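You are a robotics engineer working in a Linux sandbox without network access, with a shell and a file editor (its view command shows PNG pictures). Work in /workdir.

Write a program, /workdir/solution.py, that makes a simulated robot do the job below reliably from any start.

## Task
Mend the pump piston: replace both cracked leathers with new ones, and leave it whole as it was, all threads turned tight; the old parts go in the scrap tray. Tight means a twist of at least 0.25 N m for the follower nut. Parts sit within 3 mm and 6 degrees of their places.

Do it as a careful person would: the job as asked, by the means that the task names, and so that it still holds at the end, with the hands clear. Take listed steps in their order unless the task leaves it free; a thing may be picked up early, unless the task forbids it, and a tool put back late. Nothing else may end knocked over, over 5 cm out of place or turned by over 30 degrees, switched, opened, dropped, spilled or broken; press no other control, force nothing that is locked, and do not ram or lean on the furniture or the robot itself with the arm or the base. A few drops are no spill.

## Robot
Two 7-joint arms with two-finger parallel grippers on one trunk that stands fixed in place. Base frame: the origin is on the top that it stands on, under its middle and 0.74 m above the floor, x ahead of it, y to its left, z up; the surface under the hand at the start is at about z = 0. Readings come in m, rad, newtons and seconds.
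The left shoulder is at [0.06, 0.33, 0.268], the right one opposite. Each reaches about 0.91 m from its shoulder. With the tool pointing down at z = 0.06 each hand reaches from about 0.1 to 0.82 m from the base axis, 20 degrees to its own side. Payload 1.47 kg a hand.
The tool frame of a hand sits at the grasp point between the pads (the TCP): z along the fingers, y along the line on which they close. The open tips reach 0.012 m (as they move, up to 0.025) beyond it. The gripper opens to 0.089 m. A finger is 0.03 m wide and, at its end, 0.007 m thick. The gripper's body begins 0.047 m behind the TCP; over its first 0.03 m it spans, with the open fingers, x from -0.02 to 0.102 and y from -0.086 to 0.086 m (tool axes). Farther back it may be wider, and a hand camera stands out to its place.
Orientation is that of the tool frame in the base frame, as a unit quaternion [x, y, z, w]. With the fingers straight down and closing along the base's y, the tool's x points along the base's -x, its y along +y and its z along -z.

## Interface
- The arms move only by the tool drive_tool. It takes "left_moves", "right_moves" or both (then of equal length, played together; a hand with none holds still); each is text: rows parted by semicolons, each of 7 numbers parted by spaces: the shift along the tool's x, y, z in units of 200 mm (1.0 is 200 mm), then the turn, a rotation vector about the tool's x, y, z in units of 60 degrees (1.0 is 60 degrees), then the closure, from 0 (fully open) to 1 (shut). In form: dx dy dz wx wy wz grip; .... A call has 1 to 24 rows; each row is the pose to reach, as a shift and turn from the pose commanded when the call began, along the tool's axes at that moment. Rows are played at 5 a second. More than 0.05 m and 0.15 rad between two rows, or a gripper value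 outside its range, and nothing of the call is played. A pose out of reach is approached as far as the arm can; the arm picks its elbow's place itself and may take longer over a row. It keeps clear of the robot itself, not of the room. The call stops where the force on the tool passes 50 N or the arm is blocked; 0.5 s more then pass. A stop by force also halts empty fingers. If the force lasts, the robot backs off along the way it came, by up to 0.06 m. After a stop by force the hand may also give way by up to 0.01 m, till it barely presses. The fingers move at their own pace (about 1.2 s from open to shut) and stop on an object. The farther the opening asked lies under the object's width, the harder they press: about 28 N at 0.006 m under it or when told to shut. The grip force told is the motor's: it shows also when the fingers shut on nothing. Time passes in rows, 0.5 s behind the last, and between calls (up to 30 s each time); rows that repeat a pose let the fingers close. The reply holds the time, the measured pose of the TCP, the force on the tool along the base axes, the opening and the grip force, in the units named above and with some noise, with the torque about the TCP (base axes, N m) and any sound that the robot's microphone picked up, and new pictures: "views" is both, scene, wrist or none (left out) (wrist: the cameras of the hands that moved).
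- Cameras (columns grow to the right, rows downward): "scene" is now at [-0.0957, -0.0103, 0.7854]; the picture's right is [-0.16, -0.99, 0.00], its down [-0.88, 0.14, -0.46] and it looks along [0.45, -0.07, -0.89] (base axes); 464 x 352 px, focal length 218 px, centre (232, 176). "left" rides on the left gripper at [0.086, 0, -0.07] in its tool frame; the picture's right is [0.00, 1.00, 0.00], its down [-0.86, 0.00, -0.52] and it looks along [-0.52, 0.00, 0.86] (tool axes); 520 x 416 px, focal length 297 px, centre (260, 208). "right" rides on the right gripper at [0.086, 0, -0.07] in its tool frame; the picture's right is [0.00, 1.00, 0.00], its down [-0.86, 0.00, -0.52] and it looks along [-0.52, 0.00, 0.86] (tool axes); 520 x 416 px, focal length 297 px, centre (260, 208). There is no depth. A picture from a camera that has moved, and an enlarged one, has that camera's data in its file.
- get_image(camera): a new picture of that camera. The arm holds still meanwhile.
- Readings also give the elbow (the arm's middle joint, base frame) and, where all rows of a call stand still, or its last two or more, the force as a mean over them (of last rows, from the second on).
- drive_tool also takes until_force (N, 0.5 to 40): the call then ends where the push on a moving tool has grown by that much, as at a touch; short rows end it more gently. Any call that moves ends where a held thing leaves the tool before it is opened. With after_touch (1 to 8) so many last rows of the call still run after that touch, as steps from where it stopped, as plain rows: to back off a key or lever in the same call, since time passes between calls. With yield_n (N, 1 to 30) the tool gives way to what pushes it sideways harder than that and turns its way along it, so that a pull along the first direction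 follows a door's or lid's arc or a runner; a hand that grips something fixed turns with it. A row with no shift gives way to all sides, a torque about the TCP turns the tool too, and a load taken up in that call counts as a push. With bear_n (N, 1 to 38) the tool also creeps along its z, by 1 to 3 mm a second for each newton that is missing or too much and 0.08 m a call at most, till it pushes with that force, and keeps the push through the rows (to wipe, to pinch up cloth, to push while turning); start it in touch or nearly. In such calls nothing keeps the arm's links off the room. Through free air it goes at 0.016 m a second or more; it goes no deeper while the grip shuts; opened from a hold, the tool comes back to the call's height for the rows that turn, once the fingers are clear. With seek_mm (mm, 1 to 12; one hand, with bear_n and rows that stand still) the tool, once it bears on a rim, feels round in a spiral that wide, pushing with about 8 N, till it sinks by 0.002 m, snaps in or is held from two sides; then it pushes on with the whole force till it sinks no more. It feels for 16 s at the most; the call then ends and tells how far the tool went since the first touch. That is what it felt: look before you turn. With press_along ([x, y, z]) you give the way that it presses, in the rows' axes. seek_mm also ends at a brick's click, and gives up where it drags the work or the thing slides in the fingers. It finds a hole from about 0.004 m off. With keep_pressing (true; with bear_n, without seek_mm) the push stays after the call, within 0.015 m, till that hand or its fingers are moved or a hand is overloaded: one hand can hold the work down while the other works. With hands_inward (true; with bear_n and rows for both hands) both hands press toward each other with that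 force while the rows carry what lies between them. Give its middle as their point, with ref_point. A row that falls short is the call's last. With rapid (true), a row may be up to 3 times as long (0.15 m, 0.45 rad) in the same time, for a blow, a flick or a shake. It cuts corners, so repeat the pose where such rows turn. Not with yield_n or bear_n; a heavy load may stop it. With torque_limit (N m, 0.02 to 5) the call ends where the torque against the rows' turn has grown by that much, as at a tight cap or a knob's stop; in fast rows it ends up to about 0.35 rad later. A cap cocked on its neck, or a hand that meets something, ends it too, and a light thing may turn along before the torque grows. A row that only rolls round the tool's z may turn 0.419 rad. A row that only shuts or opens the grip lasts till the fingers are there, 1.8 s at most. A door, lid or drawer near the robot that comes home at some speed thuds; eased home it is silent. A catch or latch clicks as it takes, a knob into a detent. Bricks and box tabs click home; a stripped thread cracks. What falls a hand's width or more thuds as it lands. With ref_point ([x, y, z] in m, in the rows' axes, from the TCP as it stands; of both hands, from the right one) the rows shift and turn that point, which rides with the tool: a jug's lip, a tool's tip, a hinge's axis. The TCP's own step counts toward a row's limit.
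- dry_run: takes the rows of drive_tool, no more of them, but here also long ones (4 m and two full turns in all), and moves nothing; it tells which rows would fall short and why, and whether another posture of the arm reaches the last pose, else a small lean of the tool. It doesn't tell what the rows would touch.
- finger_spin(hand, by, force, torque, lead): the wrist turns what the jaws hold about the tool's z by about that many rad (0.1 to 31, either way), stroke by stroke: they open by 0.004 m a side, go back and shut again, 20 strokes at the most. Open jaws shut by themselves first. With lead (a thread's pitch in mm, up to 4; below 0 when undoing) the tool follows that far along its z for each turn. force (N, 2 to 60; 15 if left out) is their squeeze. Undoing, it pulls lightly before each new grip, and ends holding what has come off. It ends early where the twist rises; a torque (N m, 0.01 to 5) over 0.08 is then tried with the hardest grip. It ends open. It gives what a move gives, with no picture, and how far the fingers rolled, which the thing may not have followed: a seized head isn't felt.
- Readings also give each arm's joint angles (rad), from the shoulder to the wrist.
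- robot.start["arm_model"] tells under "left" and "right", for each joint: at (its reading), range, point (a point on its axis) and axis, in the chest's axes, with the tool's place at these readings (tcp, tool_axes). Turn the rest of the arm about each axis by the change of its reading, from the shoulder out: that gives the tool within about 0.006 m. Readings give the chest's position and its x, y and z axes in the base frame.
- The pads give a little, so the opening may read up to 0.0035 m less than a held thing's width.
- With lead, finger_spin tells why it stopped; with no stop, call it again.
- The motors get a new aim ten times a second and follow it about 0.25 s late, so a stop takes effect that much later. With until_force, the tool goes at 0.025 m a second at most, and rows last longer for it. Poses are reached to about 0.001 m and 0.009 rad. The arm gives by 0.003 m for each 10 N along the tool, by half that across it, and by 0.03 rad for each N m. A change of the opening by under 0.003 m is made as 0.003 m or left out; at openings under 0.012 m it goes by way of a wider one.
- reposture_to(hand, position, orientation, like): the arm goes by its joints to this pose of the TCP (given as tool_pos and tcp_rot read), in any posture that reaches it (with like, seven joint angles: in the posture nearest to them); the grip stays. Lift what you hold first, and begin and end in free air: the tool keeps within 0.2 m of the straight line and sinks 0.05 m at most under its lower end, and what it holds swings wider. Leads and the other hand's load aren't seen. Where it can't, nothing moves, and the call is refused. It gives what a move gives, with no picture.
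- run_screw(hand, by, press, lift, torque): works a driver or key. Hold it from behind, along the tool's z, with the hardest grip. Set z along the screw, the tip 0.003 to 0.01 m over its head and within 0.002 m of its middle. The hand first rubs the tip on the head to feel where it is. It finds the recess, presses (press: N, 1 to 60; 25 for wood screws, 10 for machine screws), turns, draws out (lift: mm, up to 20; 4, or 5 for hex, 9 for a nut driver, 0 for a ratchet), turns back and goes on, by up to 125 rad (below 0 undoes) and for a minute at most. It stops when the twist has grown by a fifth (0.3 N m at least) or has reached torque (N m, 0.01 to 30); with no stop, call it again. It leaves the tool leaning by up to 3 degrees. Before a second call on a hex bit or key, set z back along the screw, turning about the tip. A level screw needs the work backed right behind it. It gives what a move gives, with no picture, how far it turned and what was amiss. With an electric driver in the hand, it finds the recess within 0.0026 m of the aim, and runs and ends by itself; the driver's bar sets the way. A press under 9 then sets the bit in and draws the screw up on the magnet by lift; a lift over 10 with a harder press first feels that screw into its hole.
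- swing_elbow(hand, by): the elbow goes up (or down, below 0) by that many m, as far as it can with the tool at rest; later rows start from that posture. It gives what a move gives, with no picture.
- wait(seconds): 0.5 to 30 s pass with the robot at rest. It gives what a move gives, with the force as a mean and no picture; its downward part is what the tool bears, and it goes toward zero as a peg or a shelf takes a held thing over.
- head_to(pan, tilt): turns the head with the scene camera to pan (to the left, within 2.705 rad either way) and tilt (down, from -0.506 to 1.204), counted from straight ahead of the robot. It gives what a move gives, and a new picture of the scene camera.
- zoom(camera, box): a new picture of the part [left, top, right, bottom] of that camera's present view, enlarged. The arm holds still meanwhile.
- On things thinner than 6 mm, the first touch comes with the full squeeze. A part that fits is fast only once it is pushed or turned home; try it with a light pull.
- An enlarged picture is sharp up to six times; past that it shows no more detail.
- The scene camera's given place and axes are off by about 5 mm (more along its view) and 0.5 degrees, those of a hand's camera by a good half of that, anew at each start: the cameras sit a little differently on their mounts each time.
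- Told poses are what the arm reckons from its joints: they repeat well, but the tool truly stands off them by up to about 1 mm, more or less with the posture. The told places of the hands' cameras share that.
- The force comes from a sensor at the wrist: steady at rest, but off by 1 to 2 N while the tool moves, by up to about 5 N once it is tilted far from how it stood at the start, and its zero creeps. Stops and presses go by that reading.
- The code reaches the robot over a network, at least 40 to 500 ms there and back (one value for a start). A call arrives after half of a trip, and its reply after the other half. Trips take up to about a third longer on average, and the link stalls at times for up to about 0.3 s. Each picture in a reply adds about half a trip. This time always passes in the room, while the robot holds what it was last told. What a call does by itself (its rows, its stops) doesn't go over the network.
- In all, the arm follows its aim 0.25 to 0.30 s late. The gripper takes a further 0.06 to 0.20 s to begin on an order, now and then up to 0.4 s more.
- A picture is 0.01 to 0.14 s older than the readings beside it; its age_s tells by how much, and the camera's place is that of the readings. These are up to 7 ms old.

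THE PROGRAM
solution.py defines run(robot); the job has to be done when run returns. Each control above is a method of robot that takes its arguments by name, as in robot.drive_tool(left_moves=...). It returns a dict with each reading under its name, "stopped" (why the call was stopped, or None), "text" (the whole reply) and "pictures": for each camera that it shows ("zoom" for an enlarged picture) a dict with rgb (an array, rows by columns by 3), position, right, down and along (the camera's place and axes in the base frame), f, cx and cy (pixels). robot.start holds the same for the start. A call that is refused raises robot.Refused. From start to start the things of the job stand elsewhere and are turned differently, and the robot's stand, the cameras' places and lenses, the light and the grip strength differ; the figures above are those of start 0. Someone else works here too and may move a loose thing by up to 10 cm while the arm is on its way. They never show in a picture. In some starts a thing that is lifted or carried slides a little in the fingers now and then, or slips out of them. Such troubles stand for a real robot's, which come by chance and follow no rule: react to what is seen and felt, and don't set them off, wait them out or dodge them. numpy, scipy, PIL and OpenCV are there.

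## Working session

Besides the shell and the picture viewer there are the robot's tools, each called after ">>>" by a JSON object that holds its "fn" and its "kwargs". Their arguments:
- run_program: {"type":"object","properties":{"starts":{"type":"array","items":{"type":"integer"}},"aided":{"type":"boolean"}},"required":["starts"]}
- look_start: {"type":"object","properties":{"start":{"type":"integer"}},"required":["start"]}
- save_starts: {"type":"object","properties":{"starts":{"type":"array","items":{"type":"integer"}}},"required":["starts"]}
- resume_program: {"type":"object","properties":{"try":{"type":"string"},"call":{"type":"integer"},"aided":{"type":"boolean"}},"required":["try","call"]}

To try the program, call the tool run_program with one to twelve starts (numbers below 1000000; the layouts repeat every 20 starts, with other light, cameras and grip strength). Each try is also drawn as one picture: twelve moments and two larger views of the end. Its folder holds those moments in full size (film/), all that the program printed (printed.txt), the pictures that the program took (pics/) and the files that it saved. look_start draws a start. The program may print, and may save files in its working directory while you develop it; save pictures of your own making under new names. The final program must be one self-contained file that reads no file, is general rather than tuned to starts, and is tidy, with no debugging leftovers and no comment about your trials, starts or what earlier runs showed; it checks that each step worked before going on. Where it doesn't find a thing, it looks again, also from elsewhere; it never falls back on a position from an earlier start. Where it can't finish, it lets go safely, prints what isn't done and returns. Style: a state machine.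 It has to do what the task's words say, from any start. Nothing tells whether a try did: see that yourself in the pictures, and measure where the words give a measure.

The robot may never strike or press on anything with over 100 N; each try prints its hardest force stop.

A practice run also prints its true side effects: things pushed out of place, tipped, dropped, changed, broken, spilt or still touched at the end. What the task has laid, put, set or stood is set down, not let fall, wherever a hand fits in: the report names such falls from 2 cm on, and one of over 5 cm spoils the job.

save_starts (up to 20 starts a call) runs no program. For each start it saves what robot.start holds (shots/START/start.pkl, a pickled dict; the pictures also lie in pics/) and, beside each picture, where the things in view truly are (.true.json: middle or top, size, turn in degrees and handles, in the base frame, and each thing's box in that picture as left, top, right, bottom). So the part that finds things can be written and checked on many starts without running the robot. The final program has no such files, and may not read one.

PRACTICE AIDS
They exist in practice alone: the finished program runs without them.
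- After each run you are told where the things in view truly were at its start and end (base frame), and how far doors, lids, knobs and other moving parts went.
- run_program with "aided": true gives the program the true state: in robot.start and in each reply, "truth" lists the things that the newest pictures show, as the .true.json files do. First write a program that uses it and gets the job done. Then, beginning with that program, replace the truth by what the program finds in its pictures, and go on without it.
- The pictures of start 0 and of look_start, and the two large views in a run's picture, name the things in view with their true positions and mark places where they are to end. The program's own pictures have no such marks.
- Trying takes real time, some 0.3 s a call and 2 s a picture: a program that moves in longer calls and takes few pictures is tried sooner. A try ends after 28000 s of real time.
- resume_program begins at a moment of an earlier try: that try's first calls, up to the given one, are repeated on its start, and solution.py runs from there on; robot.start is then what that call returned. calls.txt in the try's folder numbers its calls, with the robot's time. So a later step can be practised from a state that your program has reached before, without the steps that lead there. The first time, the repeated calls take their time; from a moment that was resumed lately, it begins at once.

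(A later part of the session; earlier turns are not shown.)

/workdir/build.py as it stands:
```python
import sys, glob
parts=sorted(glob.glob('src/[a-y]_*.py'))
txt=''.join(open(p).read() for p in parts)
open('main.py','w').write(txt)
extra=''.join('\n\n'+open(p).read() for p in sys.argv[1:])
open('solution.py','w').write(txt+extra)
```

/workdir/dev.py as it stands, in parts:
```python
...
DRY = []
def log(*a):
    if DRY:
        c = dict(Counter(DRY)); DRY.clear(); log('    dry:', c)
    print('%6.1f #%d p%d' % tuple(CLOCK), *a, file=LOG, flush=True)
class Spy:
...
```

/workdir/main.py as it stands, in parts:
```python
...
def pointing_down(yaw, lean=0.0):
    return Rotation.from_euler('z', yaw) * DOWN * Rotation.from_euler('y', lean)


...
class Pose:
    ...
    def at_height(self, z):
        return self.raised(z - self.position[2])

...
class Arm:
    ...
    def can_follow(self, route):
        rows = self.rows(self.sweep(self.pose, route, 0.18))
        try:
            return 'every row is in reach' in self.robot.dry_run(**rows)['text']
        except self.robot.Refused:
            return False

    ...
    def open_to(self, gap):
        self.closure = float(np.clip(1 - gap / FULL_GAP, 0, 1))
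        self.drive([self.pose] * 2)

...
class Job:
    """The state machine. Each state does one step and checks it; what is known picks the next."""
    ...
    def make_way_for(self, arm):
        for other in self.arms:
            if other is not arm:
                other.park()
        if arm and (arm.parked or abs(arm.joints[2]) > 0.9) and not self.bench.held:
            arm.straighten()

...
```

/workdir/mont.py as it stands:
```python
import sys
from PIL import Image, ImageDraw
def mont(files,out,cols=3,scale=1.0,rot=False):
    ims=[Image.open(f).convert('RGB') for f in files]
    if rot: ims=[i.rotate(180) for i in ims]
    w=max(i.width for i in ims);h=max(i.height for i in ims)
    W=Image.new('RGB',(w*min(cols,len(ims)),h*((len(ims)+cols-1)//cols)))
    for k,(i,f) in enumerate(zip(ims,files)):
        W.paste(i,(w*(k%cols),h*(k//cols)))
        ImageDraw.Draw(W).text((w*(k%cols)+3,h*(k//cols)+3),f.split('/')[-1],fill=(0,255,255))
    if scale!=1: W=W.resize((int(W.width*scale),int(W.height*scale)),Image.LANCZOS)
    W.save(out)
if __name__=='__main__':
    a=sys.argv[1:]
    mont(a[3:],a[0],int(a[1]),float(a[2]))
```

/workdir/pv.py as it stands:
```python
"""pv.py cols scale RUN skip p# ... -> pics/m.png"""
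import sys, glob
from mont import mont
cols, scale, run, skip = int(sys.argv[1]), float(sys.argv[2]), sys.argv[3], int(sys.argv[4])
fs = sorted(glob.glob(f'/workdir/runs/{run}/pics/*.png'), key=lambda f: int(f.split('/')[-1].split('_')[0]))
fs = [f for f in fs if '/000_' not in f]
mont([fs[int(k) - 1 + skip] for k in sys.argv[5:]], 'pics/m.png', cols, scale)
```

>>> {"fn": "run_program", "kwargs": {"starts": [100,101,102,103,104,105,108,109,110,111,112,113], "aided": true}}

```text
start 100: the program ran to its end; ended at 503 s after 280 calls; force stops 0; side effects: none; picture: runs/064_start100/film.png
truly, at the start (base frame, m): spacer ring middle [0.276, -0.092, 0.117], turned -45.0 degrees; new leather middle [0.211, 0.091, 0.008], turned -125.0 degrees; new leather middle [0.143, 0.022, 0.008], turned 151.0 degrees; follower nut middle [0.276, -0.092, 0.143], turned -45.0 degrees; cracked leather middle [0.276, -0.092, 0.096], turned -45.0 degrees; cracked leather middle [0.276, -0.092, 0.127], turned -45.0 degrees; scrap tray top [0.46, -0.262, 0.004], turned -48.0 degrees; leaflet middle [0.501, 0.016, 0.133], turned -47.0 degrees; scrap tray middle [0.46, -0.262, 0.014], turned -48.0 degrees
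truly, at the end (base frame, m): new leather middle [0.211, 0.091, 0.008], turned -125.0 degrees; new leather middle [0.143, 0.022, 0.008], turned 151.0 degrees; follower nut middle [0.124, -0.048, 0.021], turned -116.0 degrees; cracked leather middle [0.276, -0.092, 0.096], turned -45.0 degrees; cracked leather middle [0.276, -0.092, 0.127], turned -45.0 degrees; scrap tray top [0.46, -0.262, 0.004], turned -48.0 degrees; pail handle middle [-0.06, 0.47, 0.027], turned -45.0 degrees
drop: dropped 1
fetch: no hand reaches the follower nut
fetch: no hand reaches the follower nut
search: the follower nut is not found
search: the follower nut is not found
search: the follower nut is not found

start 101: the program ran to its end; ended at 578 s after 365 calls; force stops 0; side effects: piston nut on the floor; piston nut was dropped, not set down; picture: runs/064_start101/film.png
truly, at the start (base frame, m): spacer ring middle [0.28, -0.11, 0.117], turned -90.0 degrees; new leather middle [0.317, 0.162, 0.008], turned 152.0 degrees; new leather middle [0.336, -0.004, 0.008], turned 84.0 degrees; follower nut middle [0.28, -0.11, 0.143], turned -90.0 degrees; cracked leather middle [0.28, -0.11, 0.096], turned -90.0 degrees; cracked leather middle [0.28, -0.11, 0.127], turned -90.0 degrees; scrap tray top [0.29, -0.36, 0.004], turned -93.0 degrees; leaflet middle [0.532, -0.033, 0.133], turned -99.0 degrees; scrap tray middle [0.29, -0.36, 0.014], turned -93.0 degrees
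truly, at the end (base frame, m): new leather middle [0.317, 0.162, 0.008], turned 152.0 degrees; new leather middle [0.336, -0.004, 0.008], turned 84.0 degrees; cracked leather middle [0.28, -0.111, 0.096], turned -90.0 degrees; cracked leather middle [0.28, -0.11, 0.127], turned -92.0 degrees; scrap tray top [0.29, -0.36, 0.004], turned -93.0 degrees; narrow hoop middle [0.285, 0.525, 0.007], turned -90.0 degrees; pail handle middle [0.44, 0.525, 0.027], turned -90.0 degrees; plain stave middle [0.226, 0.68, 0.069], turned -90.0 degrees; plain stave middle [0.278, 0.68, 0.069], turned -90.0 degrees; plain stave middle [0.33, 0.68, 0.069], turned -90.0 degrees
drop: dropped 1
fetch: stopped in row 4 (right hand): the held thing left the tool
drop: dropped 2
drop: dropped 3
search: the follower nut is not found
search: the follower nut is not found
search: the follower nut is not found

start 102: the program ran to its end; ended at 567 s after 333 calls; force stops 0; side effects: piston nut on the floor; piston nut was dropped, not set down; picture: runs/064_start102/film.png
truly, at the start (base frame, m): spacer ring middle [0.28, -0.11, 0.117], turned -90.0 degrees; new leather middle [0.21, 0.155, 0.008], turned -79.0 degrees; new leather middle [0.334, 0.134, 0.008], turned 43.0 degrees; follower nut middle [0.28, -0.11, 0.143], turned -90.0 degrees; cracked leather middle [0.28, -0.11, 0.096], turned -90.0 degrees; cracked leather middle [0.28, -0.11, 0.127], turned -90.0 degrees; scrap tray top [0.29, -0.36, 0.004], turned -93.0 degrees; leaflet middle [0.523, 0.014, 0.133], turned -87.0 degrees; scrap tray middle [0.29, -0.36, 0.014], turned -93.0 degrees
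truly, at the end (base frame, m): spacer ring middle [0.28, -0.11, 0.118], turned -90.0 degrees; new leather middle [0.21, 0.155, 0.008], turned -79.0 degrees; new leather middle [0.334, 0.134, 0.008], turned 43.0 degrees; cracked leather middle [0.28, -0.11, 0.096], turned -90.0 degrees; cracked leather middle [0.28, -0.11, 0.127], turned -89.0 degrees; scrap tray top [0.29, -0.36, 0.004], turned -93.0 degrees; narrow hoop middle [0.285, 0.525, 0.007], turned -90.0 degrees; pail handle middle [0.44, 0.525, 0.027], turned -90.0 degrees; plain stave middle [0.226, 0.68, 0.069], turned -90.0 degrees; plain stave middle [0.278, 0.68, 0.069], turned -90.0 degrees; plain stave middle [0.33, 0.68, 0.069], turned -90.0 degrees
drop: dropped 1
drop: dropped 2
drop: dropped 3
search: the follower nut is not found
search: the follower nut is not found
search: the follower nut is not found

start 103: the program ran to its end; ended at 497 s after 255 calls; force stops 0; side effects: piston nut on the floor; picture: runs/064_start103/film.png
truly, at the start (base frame, m): spacer ring middle [0.276, -0.092, 0.117], turned -45.0 degrees; new leather middle [0.191, 0.091, 0.008], turned -48.0 degrees; new leather middle [0.277, 0.014, 0.008], turned 145.0 degrees; follower nut middle [0.276, -0.092, 0.143], turned -45.0 degrees; cracked leather middle [0.276, -0.092, 0.096], turned -45.0 degrees; cracked leather middle [0.276, -0.092, 0.127], turned -45.0 degrees; scrap tray top [0.46, -0.262, 0.004], turned -48.0 degrees; leaflet middle [0.501, 0.043, 0.133], turned -40.0 degrees; scrap tray middle [0.46, -0.262, 0.014], turned -48.0 degrees
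truly, at the end (base frame, m): spacer ring middle [0.276, -0.092, 0.118], turned -45.0 degrees; new leather middle [0.191, 0.091, 0.008], turned -48.0 degrees; new leather middle [0.292, 0.038, 0.008], turned 133.0 degrees; cracked leather middle [0.276, -0.092, 0.096], turned -45.0 degrees; cracked leather middle [0.276, -0.092, 0.127], turned -45.0 degrees; scrap tray top [0.46, -0.262, 0.004], turned -48.0 degrees
drop: dropped 1
drop: dropped 2
search: the follower nut is not found
search: the follower nut is not found
search: the follower nut is not found

start 104: the program ran to its end; ended at 556 s after 290 calls; force stops 0; side effects: piston nut is still touched; piston nut was dropped, not set down; picture: runs/064_start104/film.png
truly, at the start (base frame, m): spacer ring middle [0.28, -0.11, 0.117], turned -90.0 degrees; new leather middle [0.221, 0.025, 0.008], turned 76.0 degrees; new leather middle [0.228, 0.216, 0.008], turned -147.0 degrees; follower nut middle [0.28, -0.11, 0.143], turned -90.0 degrees; cracked leather middle [0.28, -0.11, 0.096], turned -90.0 degrees; cracked leather middle [0.28, -0.11, 0.127], turned -90.0 degrees; scrap tray top [0.29, -0.36, 0.004], turned -93.0 degrees; leaflet middle [0.548, -0.047, 0.133], turned -103.0 degrees; scrap tray middle [0.29, -0.36, 0.014], turned -93.0 degrees
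truly, at the end (base frame, m): spacer ring middle [0.28, -0.11, 0.118], turned -90.0 degrees; new leather middle [0.221, 0.025, 0.008], turned 76.0 degrees; new leather middle [0.228, 0.216, 0.008], turned -147.0 degrees; follower nut middle [0.153, -0.144, 0.196], turned 45.0 degrees; cracked leather middle [0.28, -0.11, 0.096], turned -90.0 degrees; cracked leather middle [0.28, -0.111, 0.127], turned -90.0 degrees; scrap tray top [0.29, -0.36, 0.004], turned -93.0 degrees; scrap tray middle [0.29, -0.36, 0.014], turned -93.0 degrees; leaflet middle [0.548, -0.047, 0.133], turned -103.0 degrees
drop: dropped 1
drop: dropped 2
drop: dropped 3
drop: dropped 4
lay_aside: there is no free spot for the follower nut
lay_aside: there is no free spot for the follower nut
lay_aside: there is no free spot for the follower nut

start 105: the program ran to its end; ended at 988 s after 911 calls; force stops 0; side effects: piston nut was dropped, not set down; picture: runs/064_start105/film.png
truly, at the start (base frame, m): spacer ring middle [0.28, -0.11, 0.117], turned -90.0 degrees; new leather middle [0.196, 0.059, 0.008], turned -108.0 degrees; new leather middle [0.329, 0.059, 0.008], turned -116.0 degrees; follower nut middle [0.28, -0.11, 0.143], turned -90.0 degrees; cracked leather middle [0.28, -0.11, 0.096], turned -90.0 degrees; cracked leather middle [0.28, -0.11, 0.127], turned -90.0 degrees; scrap tray top [0.29, -0.36, 0.004], turned -93.0 degrees; scrap tray middle [0.29, -0.36, 0.014], turned -93.0 degrees; leaflet middle [0.592, -0.067, 0.133], turned -92.0 degrees
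truly, at the end (base frame, m): new leather middle [0.298, 0.229, 0.008], turned -71.0 degrees; new leather middle [0.329, 0.059, 0.008], turned -116.0 degrees; follower nut middle [0.192, -0.107, 0.021], turned -89.0 degrees; cracked leather middle [0.28, -0.11, 0.096], turned -90.0 degrees; cracked leather middle [0.28, -0.11, 0.127], turned -90.0 degrees; scrap tray top [0.29, -0.36, 0.004], turned -93.0 degrees; narrow hoop middle [0.285, 0.525, 0.007], turned -90.0 degrees; pail handle middle [0.44, 0.525, 0.027], turned -90.0 degrees
drop: dropped 1
drop: dropped 2
fetch: the follower nut is not where it was
lay_aside: the follower nut has left the fingers
fetch: the follower nut has left the fingers
drop: dropped 3
drop: dropped 4
fetch: the follower nut does not stay in its place
fetch: no hand reaches the follower nut
fetch: no hand reaches the follower nut
search: the follower nut is not found
search: the follower nut is not found
search: the follower nut is not found

start 108: the program ran to its end; ended at 491 s after 228 calls; force stops 0; side effects: none; picture: runs/064_start108/film.png
truly, at the start (base frame, m): spacer ring middle [0.23, -0.06, 0.117], turned -90.0 degrees; new leather middle [0.322, -0.042, 0.008], turned -12.0 degrees; new leather middle [0.338, 0.138, 0.008], turned 86.0 degrees; follower nut middle [0.23, -0.06, 0.143], turned -90.0 degrees; cracked leather middle [0.23, -0.06, 0.096], turned -90.0 degrees; cracked leather middle [0.23, -0.06, 0.127], turned -90.0 degrees; scrap tray top [0.24, -0.31, 0.004], turned -93.0 degrees; leaflet middle [0.511, 0.006, 0.133], turned -85.0 degrees; scrap tray middle [0.24, -0.31, 0.014], turned -93.0 degrees
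truly, at the end (base frame, m): new leather middle [0.322, -0.042, 0.008], turned -12.0 degrees; new leather middle [0.338, 0.138, 0.008], turned 86.0 degrees; follower nut middle [0.358, 0.56, 0.021], turned 34.0 degrees; cracked leather middle [0.23, -0.06, 0.096], turned -90.0 degrees; cracked leather middle [0.23, -0.06, 0.127], turned -90.0 degrees; scrap tray top [0.24, -0.31, 0.004], turned -93.0 degrees; narrow hoop middle [0.234, 0.577, 0.007], turned -90.0 degrees; pail handle middle [0.39, 0.575, 0.027], turned -90.0 degrees; plain stave middle [0.228, 0.73, 0.069], turned -90.0 degrees; plain stave middle [0.176, 0.73, 0.069], turned -90.0 degrees; plain stave middle [0.28, 0.73, 0.069], turned -90.0 degrees; plain stave middle [0.332, 0.73, 0.069], turned -90.0 degrees; eared stave middle [0.384, 0.73, 0.1], turned -90.0 degrees
drop: dropped 1
search: the follower nut is not found
search: the follower nut is not found
search: the follower nut is not found

start 109: the program ran to its end; ended at 664 s after 649 calls; force stops 0; side effects: none; picture: runs/064_start109/film.png
truly, at the start (base frame, m): new leather middle [0.317, 0.104, 0.008], turned -11.0 degrees; new leather middle [0.218, 0.19, 0.008], turned -93.0 degrees; follower nut middle [0.23, -0.06, 0.143], turned -90.0 degrees; cracked leather middle [0.23, -0.06, 0.096], turned -90.0 degrees; cracked leather middle [0.23, -0.06, 0.127], turned -90.0 degrees; scrap tray top [0.24, -0.31, 0.004], turned -93.0 degrees; leaflet middle [0.556, -0.083, 0.133], turned -84.0 degrees; scrap tray middle [0.24, -0.31, 0.014], turned -93.0 degrees
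truly, at the end (base frame, m): spacer ring middle [0.23, -0.06, 0.118], turned -90.0 degrees; new leather middle [0.317, 0.104, 0.008], turned -11.0 degrees; new leather middle [0.218, 0.19, 0.008], turned -93.0 degrees; follower nut middle [0.145, -0.292, 0.008], turned -17.0 degrees; cracked leather middle [0.23, -0.06, 0.096], turned -90.0 degrees; cracked leather middle [0.23, -0.06, 0.127], turned -90.0 degrees; scrap tray top [0.24, -0.31, 0.004], turned -93.0 degrees
drop: dropped 1
drop: dropped 2
fetch: no hand reaches the follower nut
fetch: no hand reaches the follower nut
search: the follower nut is not found
search: the follower nut is not found
search: the follower nut is not found

start 110: the program ran to its end; ended at 391 s after 241 calls; force stops 0; side effects: none; picture: runs/064_start110/film.png
truly, at the start (base frame, m): new leather middle [0.289, 0.272, 0.008], turned -67.0 degrees; new leather middle [0.342, 0.006, 0.008], turned -139.0 degrees; follower nut middle [0.23, -0.06, 0.143], turned -90.0 degrees; cracked leather middle [0.23, -0.06, 0.096], turned -90.0 degrees; cracked leather middle [0.23, -0.06, 0.127], turned -90.0 degrees; scrap tray top [0.24, -0.31, 0.004], turned -93.0 degrees; leaflet middle [0.528, -0.131, 0.133], turned -97.0 degrees; scrap tray middle [0.24, -0.31, 0.014], turned -93.0 degrees
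truly, at the end (base frame, m): new leather middle [0.289, 0.272, 0.008], turned -67.0 degrees; new leather middle [0.342, 0.006, 0.008], turned -139.0 degrees; follower nut middle [0.257, -0.369, 0.025], turned 118.0 degrees; cracked leather middle [0.23, -0.06, 0.096], turned -90.0 degrees; cracked leather middle [0.23, -0.06, 0.127], turned -91.0 degrees; scrap tray top [0.239, -0.314, 0.004], turned -92.0 degrees
drop: dropped 1
fetch: no hand reaches the follower nut
fetch: no hand reaches the follower nut
search: the follower nut is not found
search: the follower nut is not found
fetch: no hand reaches the follower nut

start 111: the program ran to its end; ended at 763 s after 836 calls; force stops 0; side effects: piston nut is still touched; piston nut was dropped, not set down; picture: runs/064_start111/film.png
truly, at the start (base frame, m): new leather middle [0.317, 0.088, 0.008], turned -166.0 degrees; new leather middle [0.171, 0.143, 0.008], turned -66.0 degrees; follower nut middle [0.23, -0.06, 0.143], turned -90.0 degrees; cracked leather middle [0.23, -0.06, 0.096], turned -90.0 degrees; cracked leather middle [0.23, -0.06, 0.127], turned -90.0 degrees; scrap tray top [0.24, -0.31, 0.004], turned -93.0 degrees; leaflet middle [0.534, -0.078, 0.133], turned -81.0 degrees; scrap tray middle [0.24, -0.31, 0.014], turned -93.0 degrees
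truly, at the end (base frame, m): spacer ring middle [0.229, -0.06, 0.118], turned -90.0 degrees; new leather middle [0.317, 0.088, 0.008], turned -166.0 degrees; new leather middle [0.201, 0.254, 0.008], turned -154.0 degrees; follower nut middle [0.135, -0.151, 0.192], turned -35.0 degrees; cracked leather middle [0.229, -0.06, 0.096], turned -90.0 degrees; cracked leather middle [0.23, -0.06, 0.127], turned -89.0 degrees; scrap tray top [0.24, -0.31, 0.004], turned -93.0 degrees; scrap tray middle [0.24, -0.31, 0.014], turned -93.0 degrees; leaflet middle [0.534, -0.078, 0.133], turned -81.0 degrees
drop: dropped 1
drop: dropped 2
fetch: the right arm fell short of its goal
drop: dropped 3
drop: dropped 4
drop: dropped 5
drop: dropped 6
drop: dropped 7
lay_aside: there is no free spot for the follower nut
lay_aside: there is no free spot for the follower nut
lay_aside: there is no free spot for the follower nut

start 112: the program ran to its end; ended at 1112 s after 2105 calls; force stops 0; side effects: none; picture: runs/064_start112/film.png
truly, at the start (base frame, m): spacer ring middle [0.23, -0.06, 0.117], turned -90.0 degrees; new leather middle [0.341, -0.115, 0.008], turned -136.0 degrees; new leather middle [0.186, 0.091, 0.008], turned -129.0 degrees; follower nut middle [0.23, -0.06, 0.143], turned -90.0 degrees; cracked leather middle [0.23, -0.06, 0.096], turned -90.0 degrees; cracked leather middle [0.23, -0.06, 0.127], turned -90.0 degrees; scrap tray top [0.24, -0.31, 0.004], turned -93.0 degrees; leaflet middle [0.531, -0.015, 0.133], turned -92.0 degrees; scrap tray middle [0.24, -0.31, 0.014], turned -93.0 degrees
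truly, at the end (base frame, m): spacer ring middle [0.23, -0.06, 0.118], turned -90.0 degrees; new leather middle [0.341, -0.115, 0.008], turned -136.0 degrees; new leather middle [0.186, 0.091, 0.008], turned -129.0 degrees; follower nut middle [0.118, -0.263, 0.008], turned -132.0 degrees; cracked leather middle [0.23, -0.06, 0.096], turned -90.0 degrees; cracked leather middle [0.23, -0.06, 0.127], turned -90.0 degrees; scrap tray top [0.24, -0.31, 0.004], turned -93.0 degrees
drop: dropped 1
fetch: no hand reaches the follower nut
fetch: no hand reaches the follower nut
search: the follower nut is not found
search: the follower nut is not found
search: the follower nut is not found

start 113: the program ran to its end; ended at 625 s after 330 calls; force stops 0; side effects: piston nut was dropped, not set down; picture: runs/064_start113/film.png
truly, at the start (base frame, m): new leather middle [0.194, 0.067, 0.008], turned 133.0 degrees; new leather middle [0.323, 0.074, 0.008], turned 3.0 degrees; follower nut middle [0.23, -0.06, 0.143], turned -90.0 degrees; cracked leather middle [0.23, -0.06, 0.096], turned -90.0 degrees; cracked leather middle [0.23, -0.06, 0.127], turned -90.0 degrees; scrap tray top [0.24, -0.31, 0.004], turned -93.0 degrees; leaflet middle [0.544, -0.174, 0.133], turned -78.0 degrees; scrap tray middle [0.24, -0.31, 0.014], turned -93.0 degrees
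truly, at the end (base frame, m): new leather middle [0.192, 0.244, 0.008], turned 124.0 degrees; new leather middle [0.323, 0.074, 0.008], turned 3.0 degrees; follower nut middle [0.363, -0.027, 0.021], turned 102.0 degrees; cracked leather middle [0.23, -0.06, 0.096], turned -90.0 degrees; cracked leather middle [0.23, -0.06, 0.127], turned -90.0 degrees; scrap tray top [0.239, -0.319, 0.004], turned -95.0 degrees; pail handle middle [0.39, 0.575, 0.027], turned -90.0 degrees; narrow hoop middle [0.235, 0.575, 0.007], turned -90.0 degrees; eared stave middle [0.384, 0.73, 0.1], turned -90.0 degrees; plain stave middle [0.332, 0.73, 0.069], turned -90.0 degrees; plain stave middle [0.28, 0.73, 0.069], turned -90.0 degrees; plain stave middle [0.228, 0.73, 0.069], turned -90.0 degrees
drop: dropped 1
drop: dropped 2
fetch: the follower nut has moved
drop: dropped 3
fetch: no hand reaches the follower nut
fetch: no hand reaches the follower nut
search: the follower nut is not found
search: the follower nut is not found
search: the follower nut is not found
```

```bash
cd /workdir && cp final_a.py solution.py; grep -h RESULT runs/064*/log.txt | sed 's/.*RESULT //; s/axisz //' | sort -k1,1 -k2,2n | awk '{printf "%s %s %s %s %s; ", $1,$2,$3,$4,$5} END {print ""}'
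```

```text
0.008 0.010 -174 0.182 1.00; 0.008 0.017 -121 9.000 lost; 0.008 0.024 -146 0.304 1.00; 0.008 0.026 53 0.171 1.00; 0.008 0.039 154 0.210 1.00; 0.008 0.039 17 0.121 1.00; 0.008 0.053 -89 0.035 0.10; 0.008 0.060 64 0.021 1.00; 0.008 0.062 22 0.072 1.00; 0.008 0.064 64 0.006 0.91; 0.008 0.066 -147 0.333 0.20; 0.008 0.069 -142 0.112 1.00; 0.045 0.011 -83 0.094 1.00; 0.045 0.016 -60 0.130 1.00; 0.045 0.016 125 0.070 0.94; 0.045 0.016 9 0.068 0.87; 0.045 0.023 163 0.061 0.88; 0.045 0.034 -28 0.191 1.00; 0.045 0.035 178 0.340 1.00; 0.045 0.037 95 0.101 0.00; 0.045 0.038 -109 0.243 1.00; 0.045 0.040 -134 9.000 lost; 0.045 0.040 -53 0.173 1.00; 0.045 0.041 -160 9.000 lost; 0.045 0.044 -12 0.269 0.00; 0.045 0.045 -156 0.187 1.00; 0.045 0.049 127 0.116 1.00; 0.045 0.051 -65 0.232 0.00; 0.045 0.052 -116 9.000 lost; 0.045 0.056 154 0.117 1.00; 0.045 0.059 -155 0.101 0.00; 0.045 0.067 106 0.009 0.91; 
```

```bash
cd /workdir && for s in 104 111; do echo == $s; grep -v "fit s\|tumbled s" runs/064_start$s/log.txt | tail -22 | head -14 | cut -c1-210; done; for s in 100 105 109 110 112 113; do echo == $s; grep -B3 -m1 "TROUBLE no hand" runs/064_start$s/log.txt | cut -c1-200;  grep "find_tumbled True" runs/064_start$s/log.txt | tail -1 | cut -c1-200; done; ls runs/04[13]_start1{00,04,05,09,10,11,12,13} -d
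```

```text
== 104
 494.6 #237 p56    plan right yaw -90 lean 0.0 via [[0.387, 0.003, 0.22], [0.146, 0.018, 0.22], [0.146, 0.018, 0.101]]
 498.8 #240 p57    plan right yaw -45 lean 0.0 via [[0.146, 0.018, 0.22], [0.175, 0.076, 0.22], [0.175, 0.076, 0.101]]
 501.9 #247 p58     dry: {"the arm would meet the robot's": 2, 'joint 2, 4 at its end (1 is at': 2}
 501.9 #247 p58    plan right yaw -180 lean 0.0 via [[0.175, 0.077, 0.221], [0.148, -0.144, 0.22], [0.148, -0.144, 0.101]]
 508.0 #249 p59   TROUBLE there is no free spot for the follower nut ['lay_aside']
 508.0 #249 p59 STATE regroup follower nut [ 0.8 -1.4  0.7  2.9  0.3  1.3  1. ]
 508.0 #249 p59 STATE recover follower nut [ 0.8 -1.4  0.7  2.9  0.3  1.3  1. ]
 516.2 #253 p59    reposture right [ 0.8 -0.7  0.   2.1  0.   1.7 -0.8]
 516.2 #253 p59 STATE lay_aside follower nut [ 0.8 -0.7  0.   2.1  0.   1.7 -0.8]
 516.2 #254 p59    plan right yaw -90 lean 0.0 via [[0.25, -0.145, 0.4], [0.375, 0.048, 0.22], [0.375, 0.048, 0.101]]
 519.9 #257 p60    plan right yaw -90 lean 0.0 via [[0.374, 0.048, 0.22], [0.337, 0.096, 0.22], [0.337, 0.096, 0.101]]
 521.5 #264 p61     dry: {'joint 4 at its end (1 is at th': 2, "the arm would meet the robot's": 2}
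 521.5 #264 p61    plan right yaw -180 lean 0.0 via [[0.337, 0.097, 0.221], [0.148, -0.076, 0.22], [0.148, -0.076, 0.101]]
 526.5 #267 p62    plan right yaw -90 lean 0.0 via [[0.148, -0.077, 0.22], [0.28, 0.104, 0.22], [0.28, 0.104, 0.101]]
== 111
 714.9 #785 p93    plan left yaw 135 lean 0.0 via [[0.387, -0.162, 0.22], [0.132, 0.039, 0.22], [0.132, 0.039, 0.108]]
 718.8 #793 p94     dry: {"the arm would meet the robot's": 6}
 718.8 #793 p94    plan None
 718.8 #795 p94     dry: {"the arm would meet the robot's": 1}
 718.8 #795 p94    plan left yaw -180 lean 0.0 via [[0.132, 0.038, 0.221], [0.3, -0.043, 0.22], [0.108, -0.125, 0.22], [0.108, -0.125, 0.108]]
 724.3 #798 p95   TROUBLE there is no free spot for the follower nut ['lay_aside']
 724.3 #798 p95 STATE regroup follower nut [-0.6 -0.1  2.3  2.1 -0.7  1.2  2.1]
 724.3 #798 p95 STATE recover follower nut [-0.6 -0.1  2.3  2.1 -0.7  1.2  2.1]
 734.1 #802 p95    reposture left [ 0.   0.7  1.8  1.4 -0.7  1.8  0.1]
 734.1 #802 p95 STATE lay_aside follower nut [ 0.   0.7  1.8  1.4 -0.7  1.8  0.1]
 734.1 #803 p95    plan left yaw -135 lean 0.0 via [[0.25, -0.124, 0.4], [0.362, -0.146, 0.22], [0.362, -0.146, 0.108]]
 742.0 #807 p96    plan left yaw -135 lean 0.0 via [[0.361, -0.146, 0.22], [0.357, -0.201, 0.22], [0.357, -0.201, 0.108]]
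 743.2 #810 p97    plan left yaw -180 lean 0.0 via [[0.358, -0.2, 0.22], [0.221, 0.07, 0.22], [0.221, 0.07, 0.108]]
 746.1 #813 p98    plan left yaw 90 lean 0.0 via [[0.221, 0.07, 0.22], [0.36, -0.051, 0.22], [0.36, -0.051, 0.108]]
== 100
 244.6 #84 p14    reposture left [ 0.1 -0.6  0.   1.6 -0.   2.2 -1.5]
 244.6 #92 p14     dry: {"the arm would meet the robot's": 8}
 244.6 #92 p14    plan None
 244.6 #92 p14   TROUBLE no hand reaches the follower nut ['fetch']
 259.6 #105 p16    find_tumbled True at [ 0.1221 -0.0488  0.014 ] [ 0.1216 -0.0482  0.0214] axis [-0.88  0.46  0.09] 
== 105
 737.6 #723 p78    reposture right [ 1.1 -0.7 -0.3  1.5 -0.3  2.3 -1.5]
 740.6 #725 p78    reposture left [ 0.1 -0.6  0.   1.6 -0.   2.2 -1.5]
 740.6 #725 p78    plan None
 740.6 #725 p78   TROUBLE no hand reaches the follower nut ['fetch']
 765.2 #744 p82    find_tumbled True at [ 0.1912 -0.1067  0.034 ] [ 0.1992 -0.1045  0.0382] axis [ 0.77 -0.    0.63] 
== 109
 355.2 #207 p23    reposture right [ 0.1 -0.6  0.   1.6  0.   2.2 -1.5]
 355.2 #283 p23     dry: {"the arm would meet the robot's": 74, 'joint 2, 4 at its end (1 is at': 2}
 355.2 #283 p23    plan None
 355.2 #283 p23   TROUBLE no hand reaches the follower nut ['fetch']
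 385.6 #291 p25    find_tumbled True at [ 0.1439 -0.2948  0.014 ] [ 0.1451 -0.2923  0.0241] axis [0. 0. 1.] 
== 110
 246.4 #82 p14    reposture left [ 0.1 -0.6  0.   1.6  0.   2.2 -1.5]
 246.4 #86 p14     dry: {'the arm would meet the other a': 1, 'the arm is stretched': 3}
 246.4 #86 p14    plan None
 246.4 #86 p14   TROUBLE no hand reaches the follower nut ['fetch']
 379.1 #226 p44    find_tumbled True at [ 0.2561 -0.3499  0.014 ] [ 0.2549 -0.3654  0.0249] axis [0.87 0.48 0.11] 
== 112
 516.1 #770 p18    reposture right [ 0.1 -0.6 -0.   1.6  0.   2.2 -1.5]
 516.1 #1024 p18     dry: {"the arm would meet the robot's": 253, 'joint 2, 4 at its end (1 is at': 1}
 516.1 #1024 p18    plan None
 516.1 #1024 p18   TROUBLE no hand reaches the follower nut ['fetch']
 689.7 #1219 p24    find_tumbled True at [ 0.1267 -0.2597  0.008 ] [ 0.1166 -0.2659  0.008 ] axis [0. 0. 1.] 
== 113
 366.4 #149 p37    reposture right [ 1.1 -0.7 -0.3  1.5 -0.3  2.3 -1.5]
 369.6 #151 p37    reposture left [ 0.1 -0.6  0.   1.6  0.   2.2 -1.5]
 369.6 #151 p37    plan None
 369.6 #151 p37   TROUBLE no hand reaches the follower nut ['fetch']
 385.0 #164 p39    find_tumbled True at [ 0.364  -0.0266  0.014 ] [ 0.3631 -0.0264  0.0209] axis [-0.98 -0.21  0.02] 
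runs/041_start100
runs/041_start104
runs/041_start105
runs/041_start109
runs/043_start110
runs/043_start111
runs/043_start112
runs/043_start113
```

```bash
cd /workdir && grep -v "tumbled s" runs/064_start104/log.txt | grep -A14 "dropped 4" | cut -c1-200 | tail -8;  grep "measure_held" runs/064_start104/log.txt runs/064_start111/log.txt | tail -30 | grep "064_start104" | tail -1; grep "measure_held" runs/064_start111/log.txt | tail -1; python3 pv.py 3 0.7 064_start104 0 56 57 58 60 61 62; cp pics/m.png pics/m1.png; python3 pv.py 3 0.7 064_start111 0 93 94 95 96 97 98; python3 -c "
from PIL import Image
a,b=Image.open('pics/m1.png'),Image.open('pics/m.png')
c=Image.new('RGB',(a.width,a.height+b.height)); c.paste(a,(0,0)); c.paste(b,(0,a.height)); c.save('pics/m.png')"
```

```text
runs/064_start104/log.txt: 422.1 #174 p41    measure_held [-1.4347  0.0635 16.4924] tilt 26.8 base [ 0.3547 -0.1366  0.0565] gap 0.0409 F [-0.9 -0.6 -1.7]
 654.5 #717 p80    measure_held [-7.8575  0.4144 22.0595] tilt 38.9 base [-0.0362 -0.1333  0.0587] gap 0.042 F [ 0.4  1.4 -2. ]
```

View /workdir/pics/m.png

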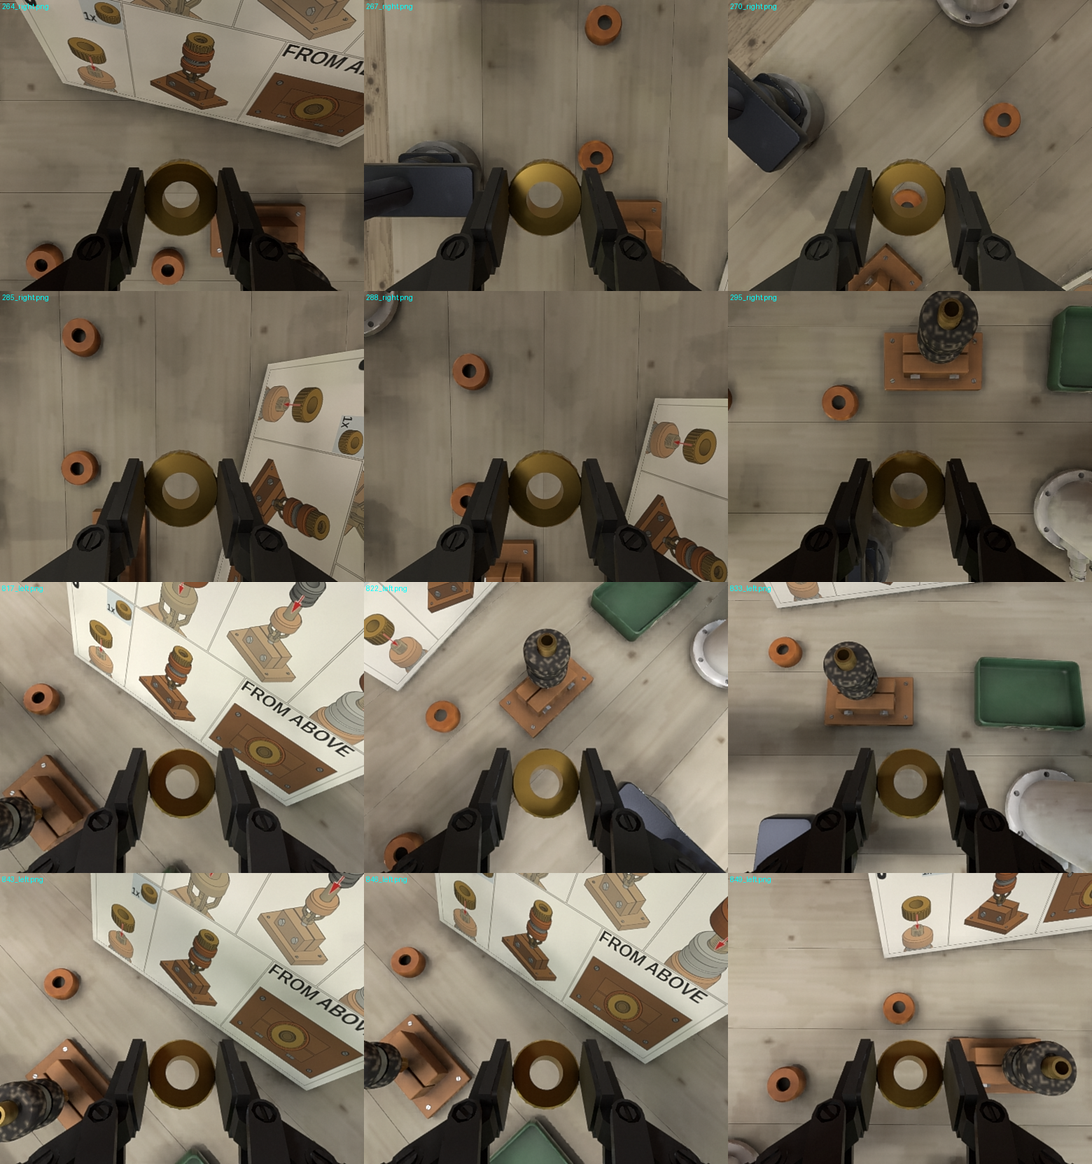

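```bash
cd /workdir && cat > x3.py <<'E'
def save_state(job): pass
def run(robot):
    job = Job(Spy(robot))
    job.make_way_for(None)
    for arm in job.arms[::-1]:
        job.make_way_for(arm)
        arm.open_to(0.056)
        for name, foot, bearing in (('right base', (0.06, -0.33), 0.85), ('right base', (0.06, -0.33), 0.3), ('trunk', (0, 0), -0.4)):
            out = np.array([np.cos(bearing), np.sin(bearing), 0])
            for tilt_ in (0.0, 0.5, 0.8, 1.05):
                res = []
                for camera_up in (1, -1):
                    # the hand leans away from the foot
                    best = None
                    for dist in (0.15, 0.13, 0.115, 0.10, 0.088, 0.075):
                        tip = np.array([*foot, 0.02]) + dist * out
                        yaw = next(y for y in (bearing, bearing + np.pi) if pointing_down(y, camera_up * max(tilt_, 0.01)).apply([0, 0, 1]) @ out < 0)
                        turn = pointing_down(yaw, camera_up * tilt_)
                        pose = Pose(tip - turn.apply([0, 0, 0.012]), turn)
                        back = Pose(pose.position + 0.07 * out, turn)
                        if arm.can_follow([back.at_height(0.3), back, pose]): best = dist
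                        else: break
                    res.append(best)
                DRY.clear()
                log(arm.side, name, bearing, 'tilt', tilt_, res)
E
python3 build.py dev.py x3.py
```

```text
(no output)
```

>>> {"fn": "run_program", "kwargs": {"starts": [112], "aided": true}}

```text
start 112: the program ran to its end; ended at 101 s after 241 calls; force stops 0; side effects: none; picture: runs/065_start112/film.png
truly, at the start (base frame, m): spacer ring middle [0.23, -0.06, 0.117], turned -90.0 degrees; new leather middle [0.341, -0.115, 0.008], turned -136.0 degrees; new leather middle [0.186, 0.091, 0.008], turned -129.0 degrees; follower nut middle [0.23, -0.06, 0.143], turned -90.0 degrees; cracked leather middle [0.23, -0.06, 0.096], turned -90.0 degrees; cracked leather middle [0.23, -0.06, 0.127], turned -90.0 degrees; scrap tray top [0.24, -0.31, 0.004], turned -93.0 degrees; leaflet middle [0.531, -0.015, 0.133], turned -92.0 degrees; scrap tray middle [0.24, -0.31, 0.014], turned -93.0 degrees
truly, at the end (base frame, m): new leather middle [0.341, -0.115, 0.008], turned -136.0 degrees; new leather middle [0.186, 0.091, 0.008], turned -129.0 degrees; follower nut middle [0.23, -0.06, 0.143], turned -90.0 degrees; cracked leather middle [0.23, -0.06, 0.096], turned -90.0 degrees; cracked leather middle [0.23, -0.06, 0.127], turned -90.0 degrees; scrap tray top [0.24, -0.31, 0.004], turned -93.0 degrees
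```

```bash
cd /workdir && cp final_a.py solution.py; grep tilt runs/065*/log.txt | cut -d' ' -f5- | cut -c1-100
```

```text
p0 left right base 0.85 tilt 0.0 [None, 0.13]
p0 left right base 0.85 tilt 0.5 [0.115, 0.088]
p0 left right base 0.85 tilt 0.8 [0.088, 0.1]
p0 left right base 0.85 tilt 1.05 [0.1, 0.088]
p0 left right base 0.3 tilt 0.0 [None, None]
p0 left right base 0.3 tilt 0.5 [0.13, 0.1]
p0 left right base 0.3 tilt 0.8 [0.1, 0.1]
p0 left right base 0.3 tilt 1.05 [0.1, 0.1]
p0 left trunk -0.4 tilt 0.0 [0.13, 0.075]
p0 left trunk -0.4 tilt 0.5 [0.075, 0.075]
p0 left trunk -0.4 tilt 0.8 [0.075, 0.075]
p0 left trunk -0.4 tilt 1.05 [0.075, 0.075]
p0 right right base 0.85 tilt 0.0 [None, None]
p0 right right base 0.85 tilt 0.5 [0.115, 0.088]
p0 right right base 0.85 tilt 0.8 [0.088, 0.088]
p0 right right base 0.85 tilt 1.05 [0.088, 0.088]
p0 right right base 0.3 tilt 0.0 [None, None]
p0 right right base 0.3 tilt 0.5 [0.13, 0.1]
p0 right right base 0.3 tilt 0.8 [0.088, 0.088]
p0 right right base 0.3 tilt 1.05 [0.088, 0.088]
p0 right trunk -0.4 tilt 0.0 [0.13, 0.075]
p0 right trunk -0.4 tilt 0.5 [0.075, 0.075]
p0 right trunk -0.4 tilt 0.8 [0.075, 0.075]
p0 right trunk -0.4 tilt 1.05 [0.075, 0.075]
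```

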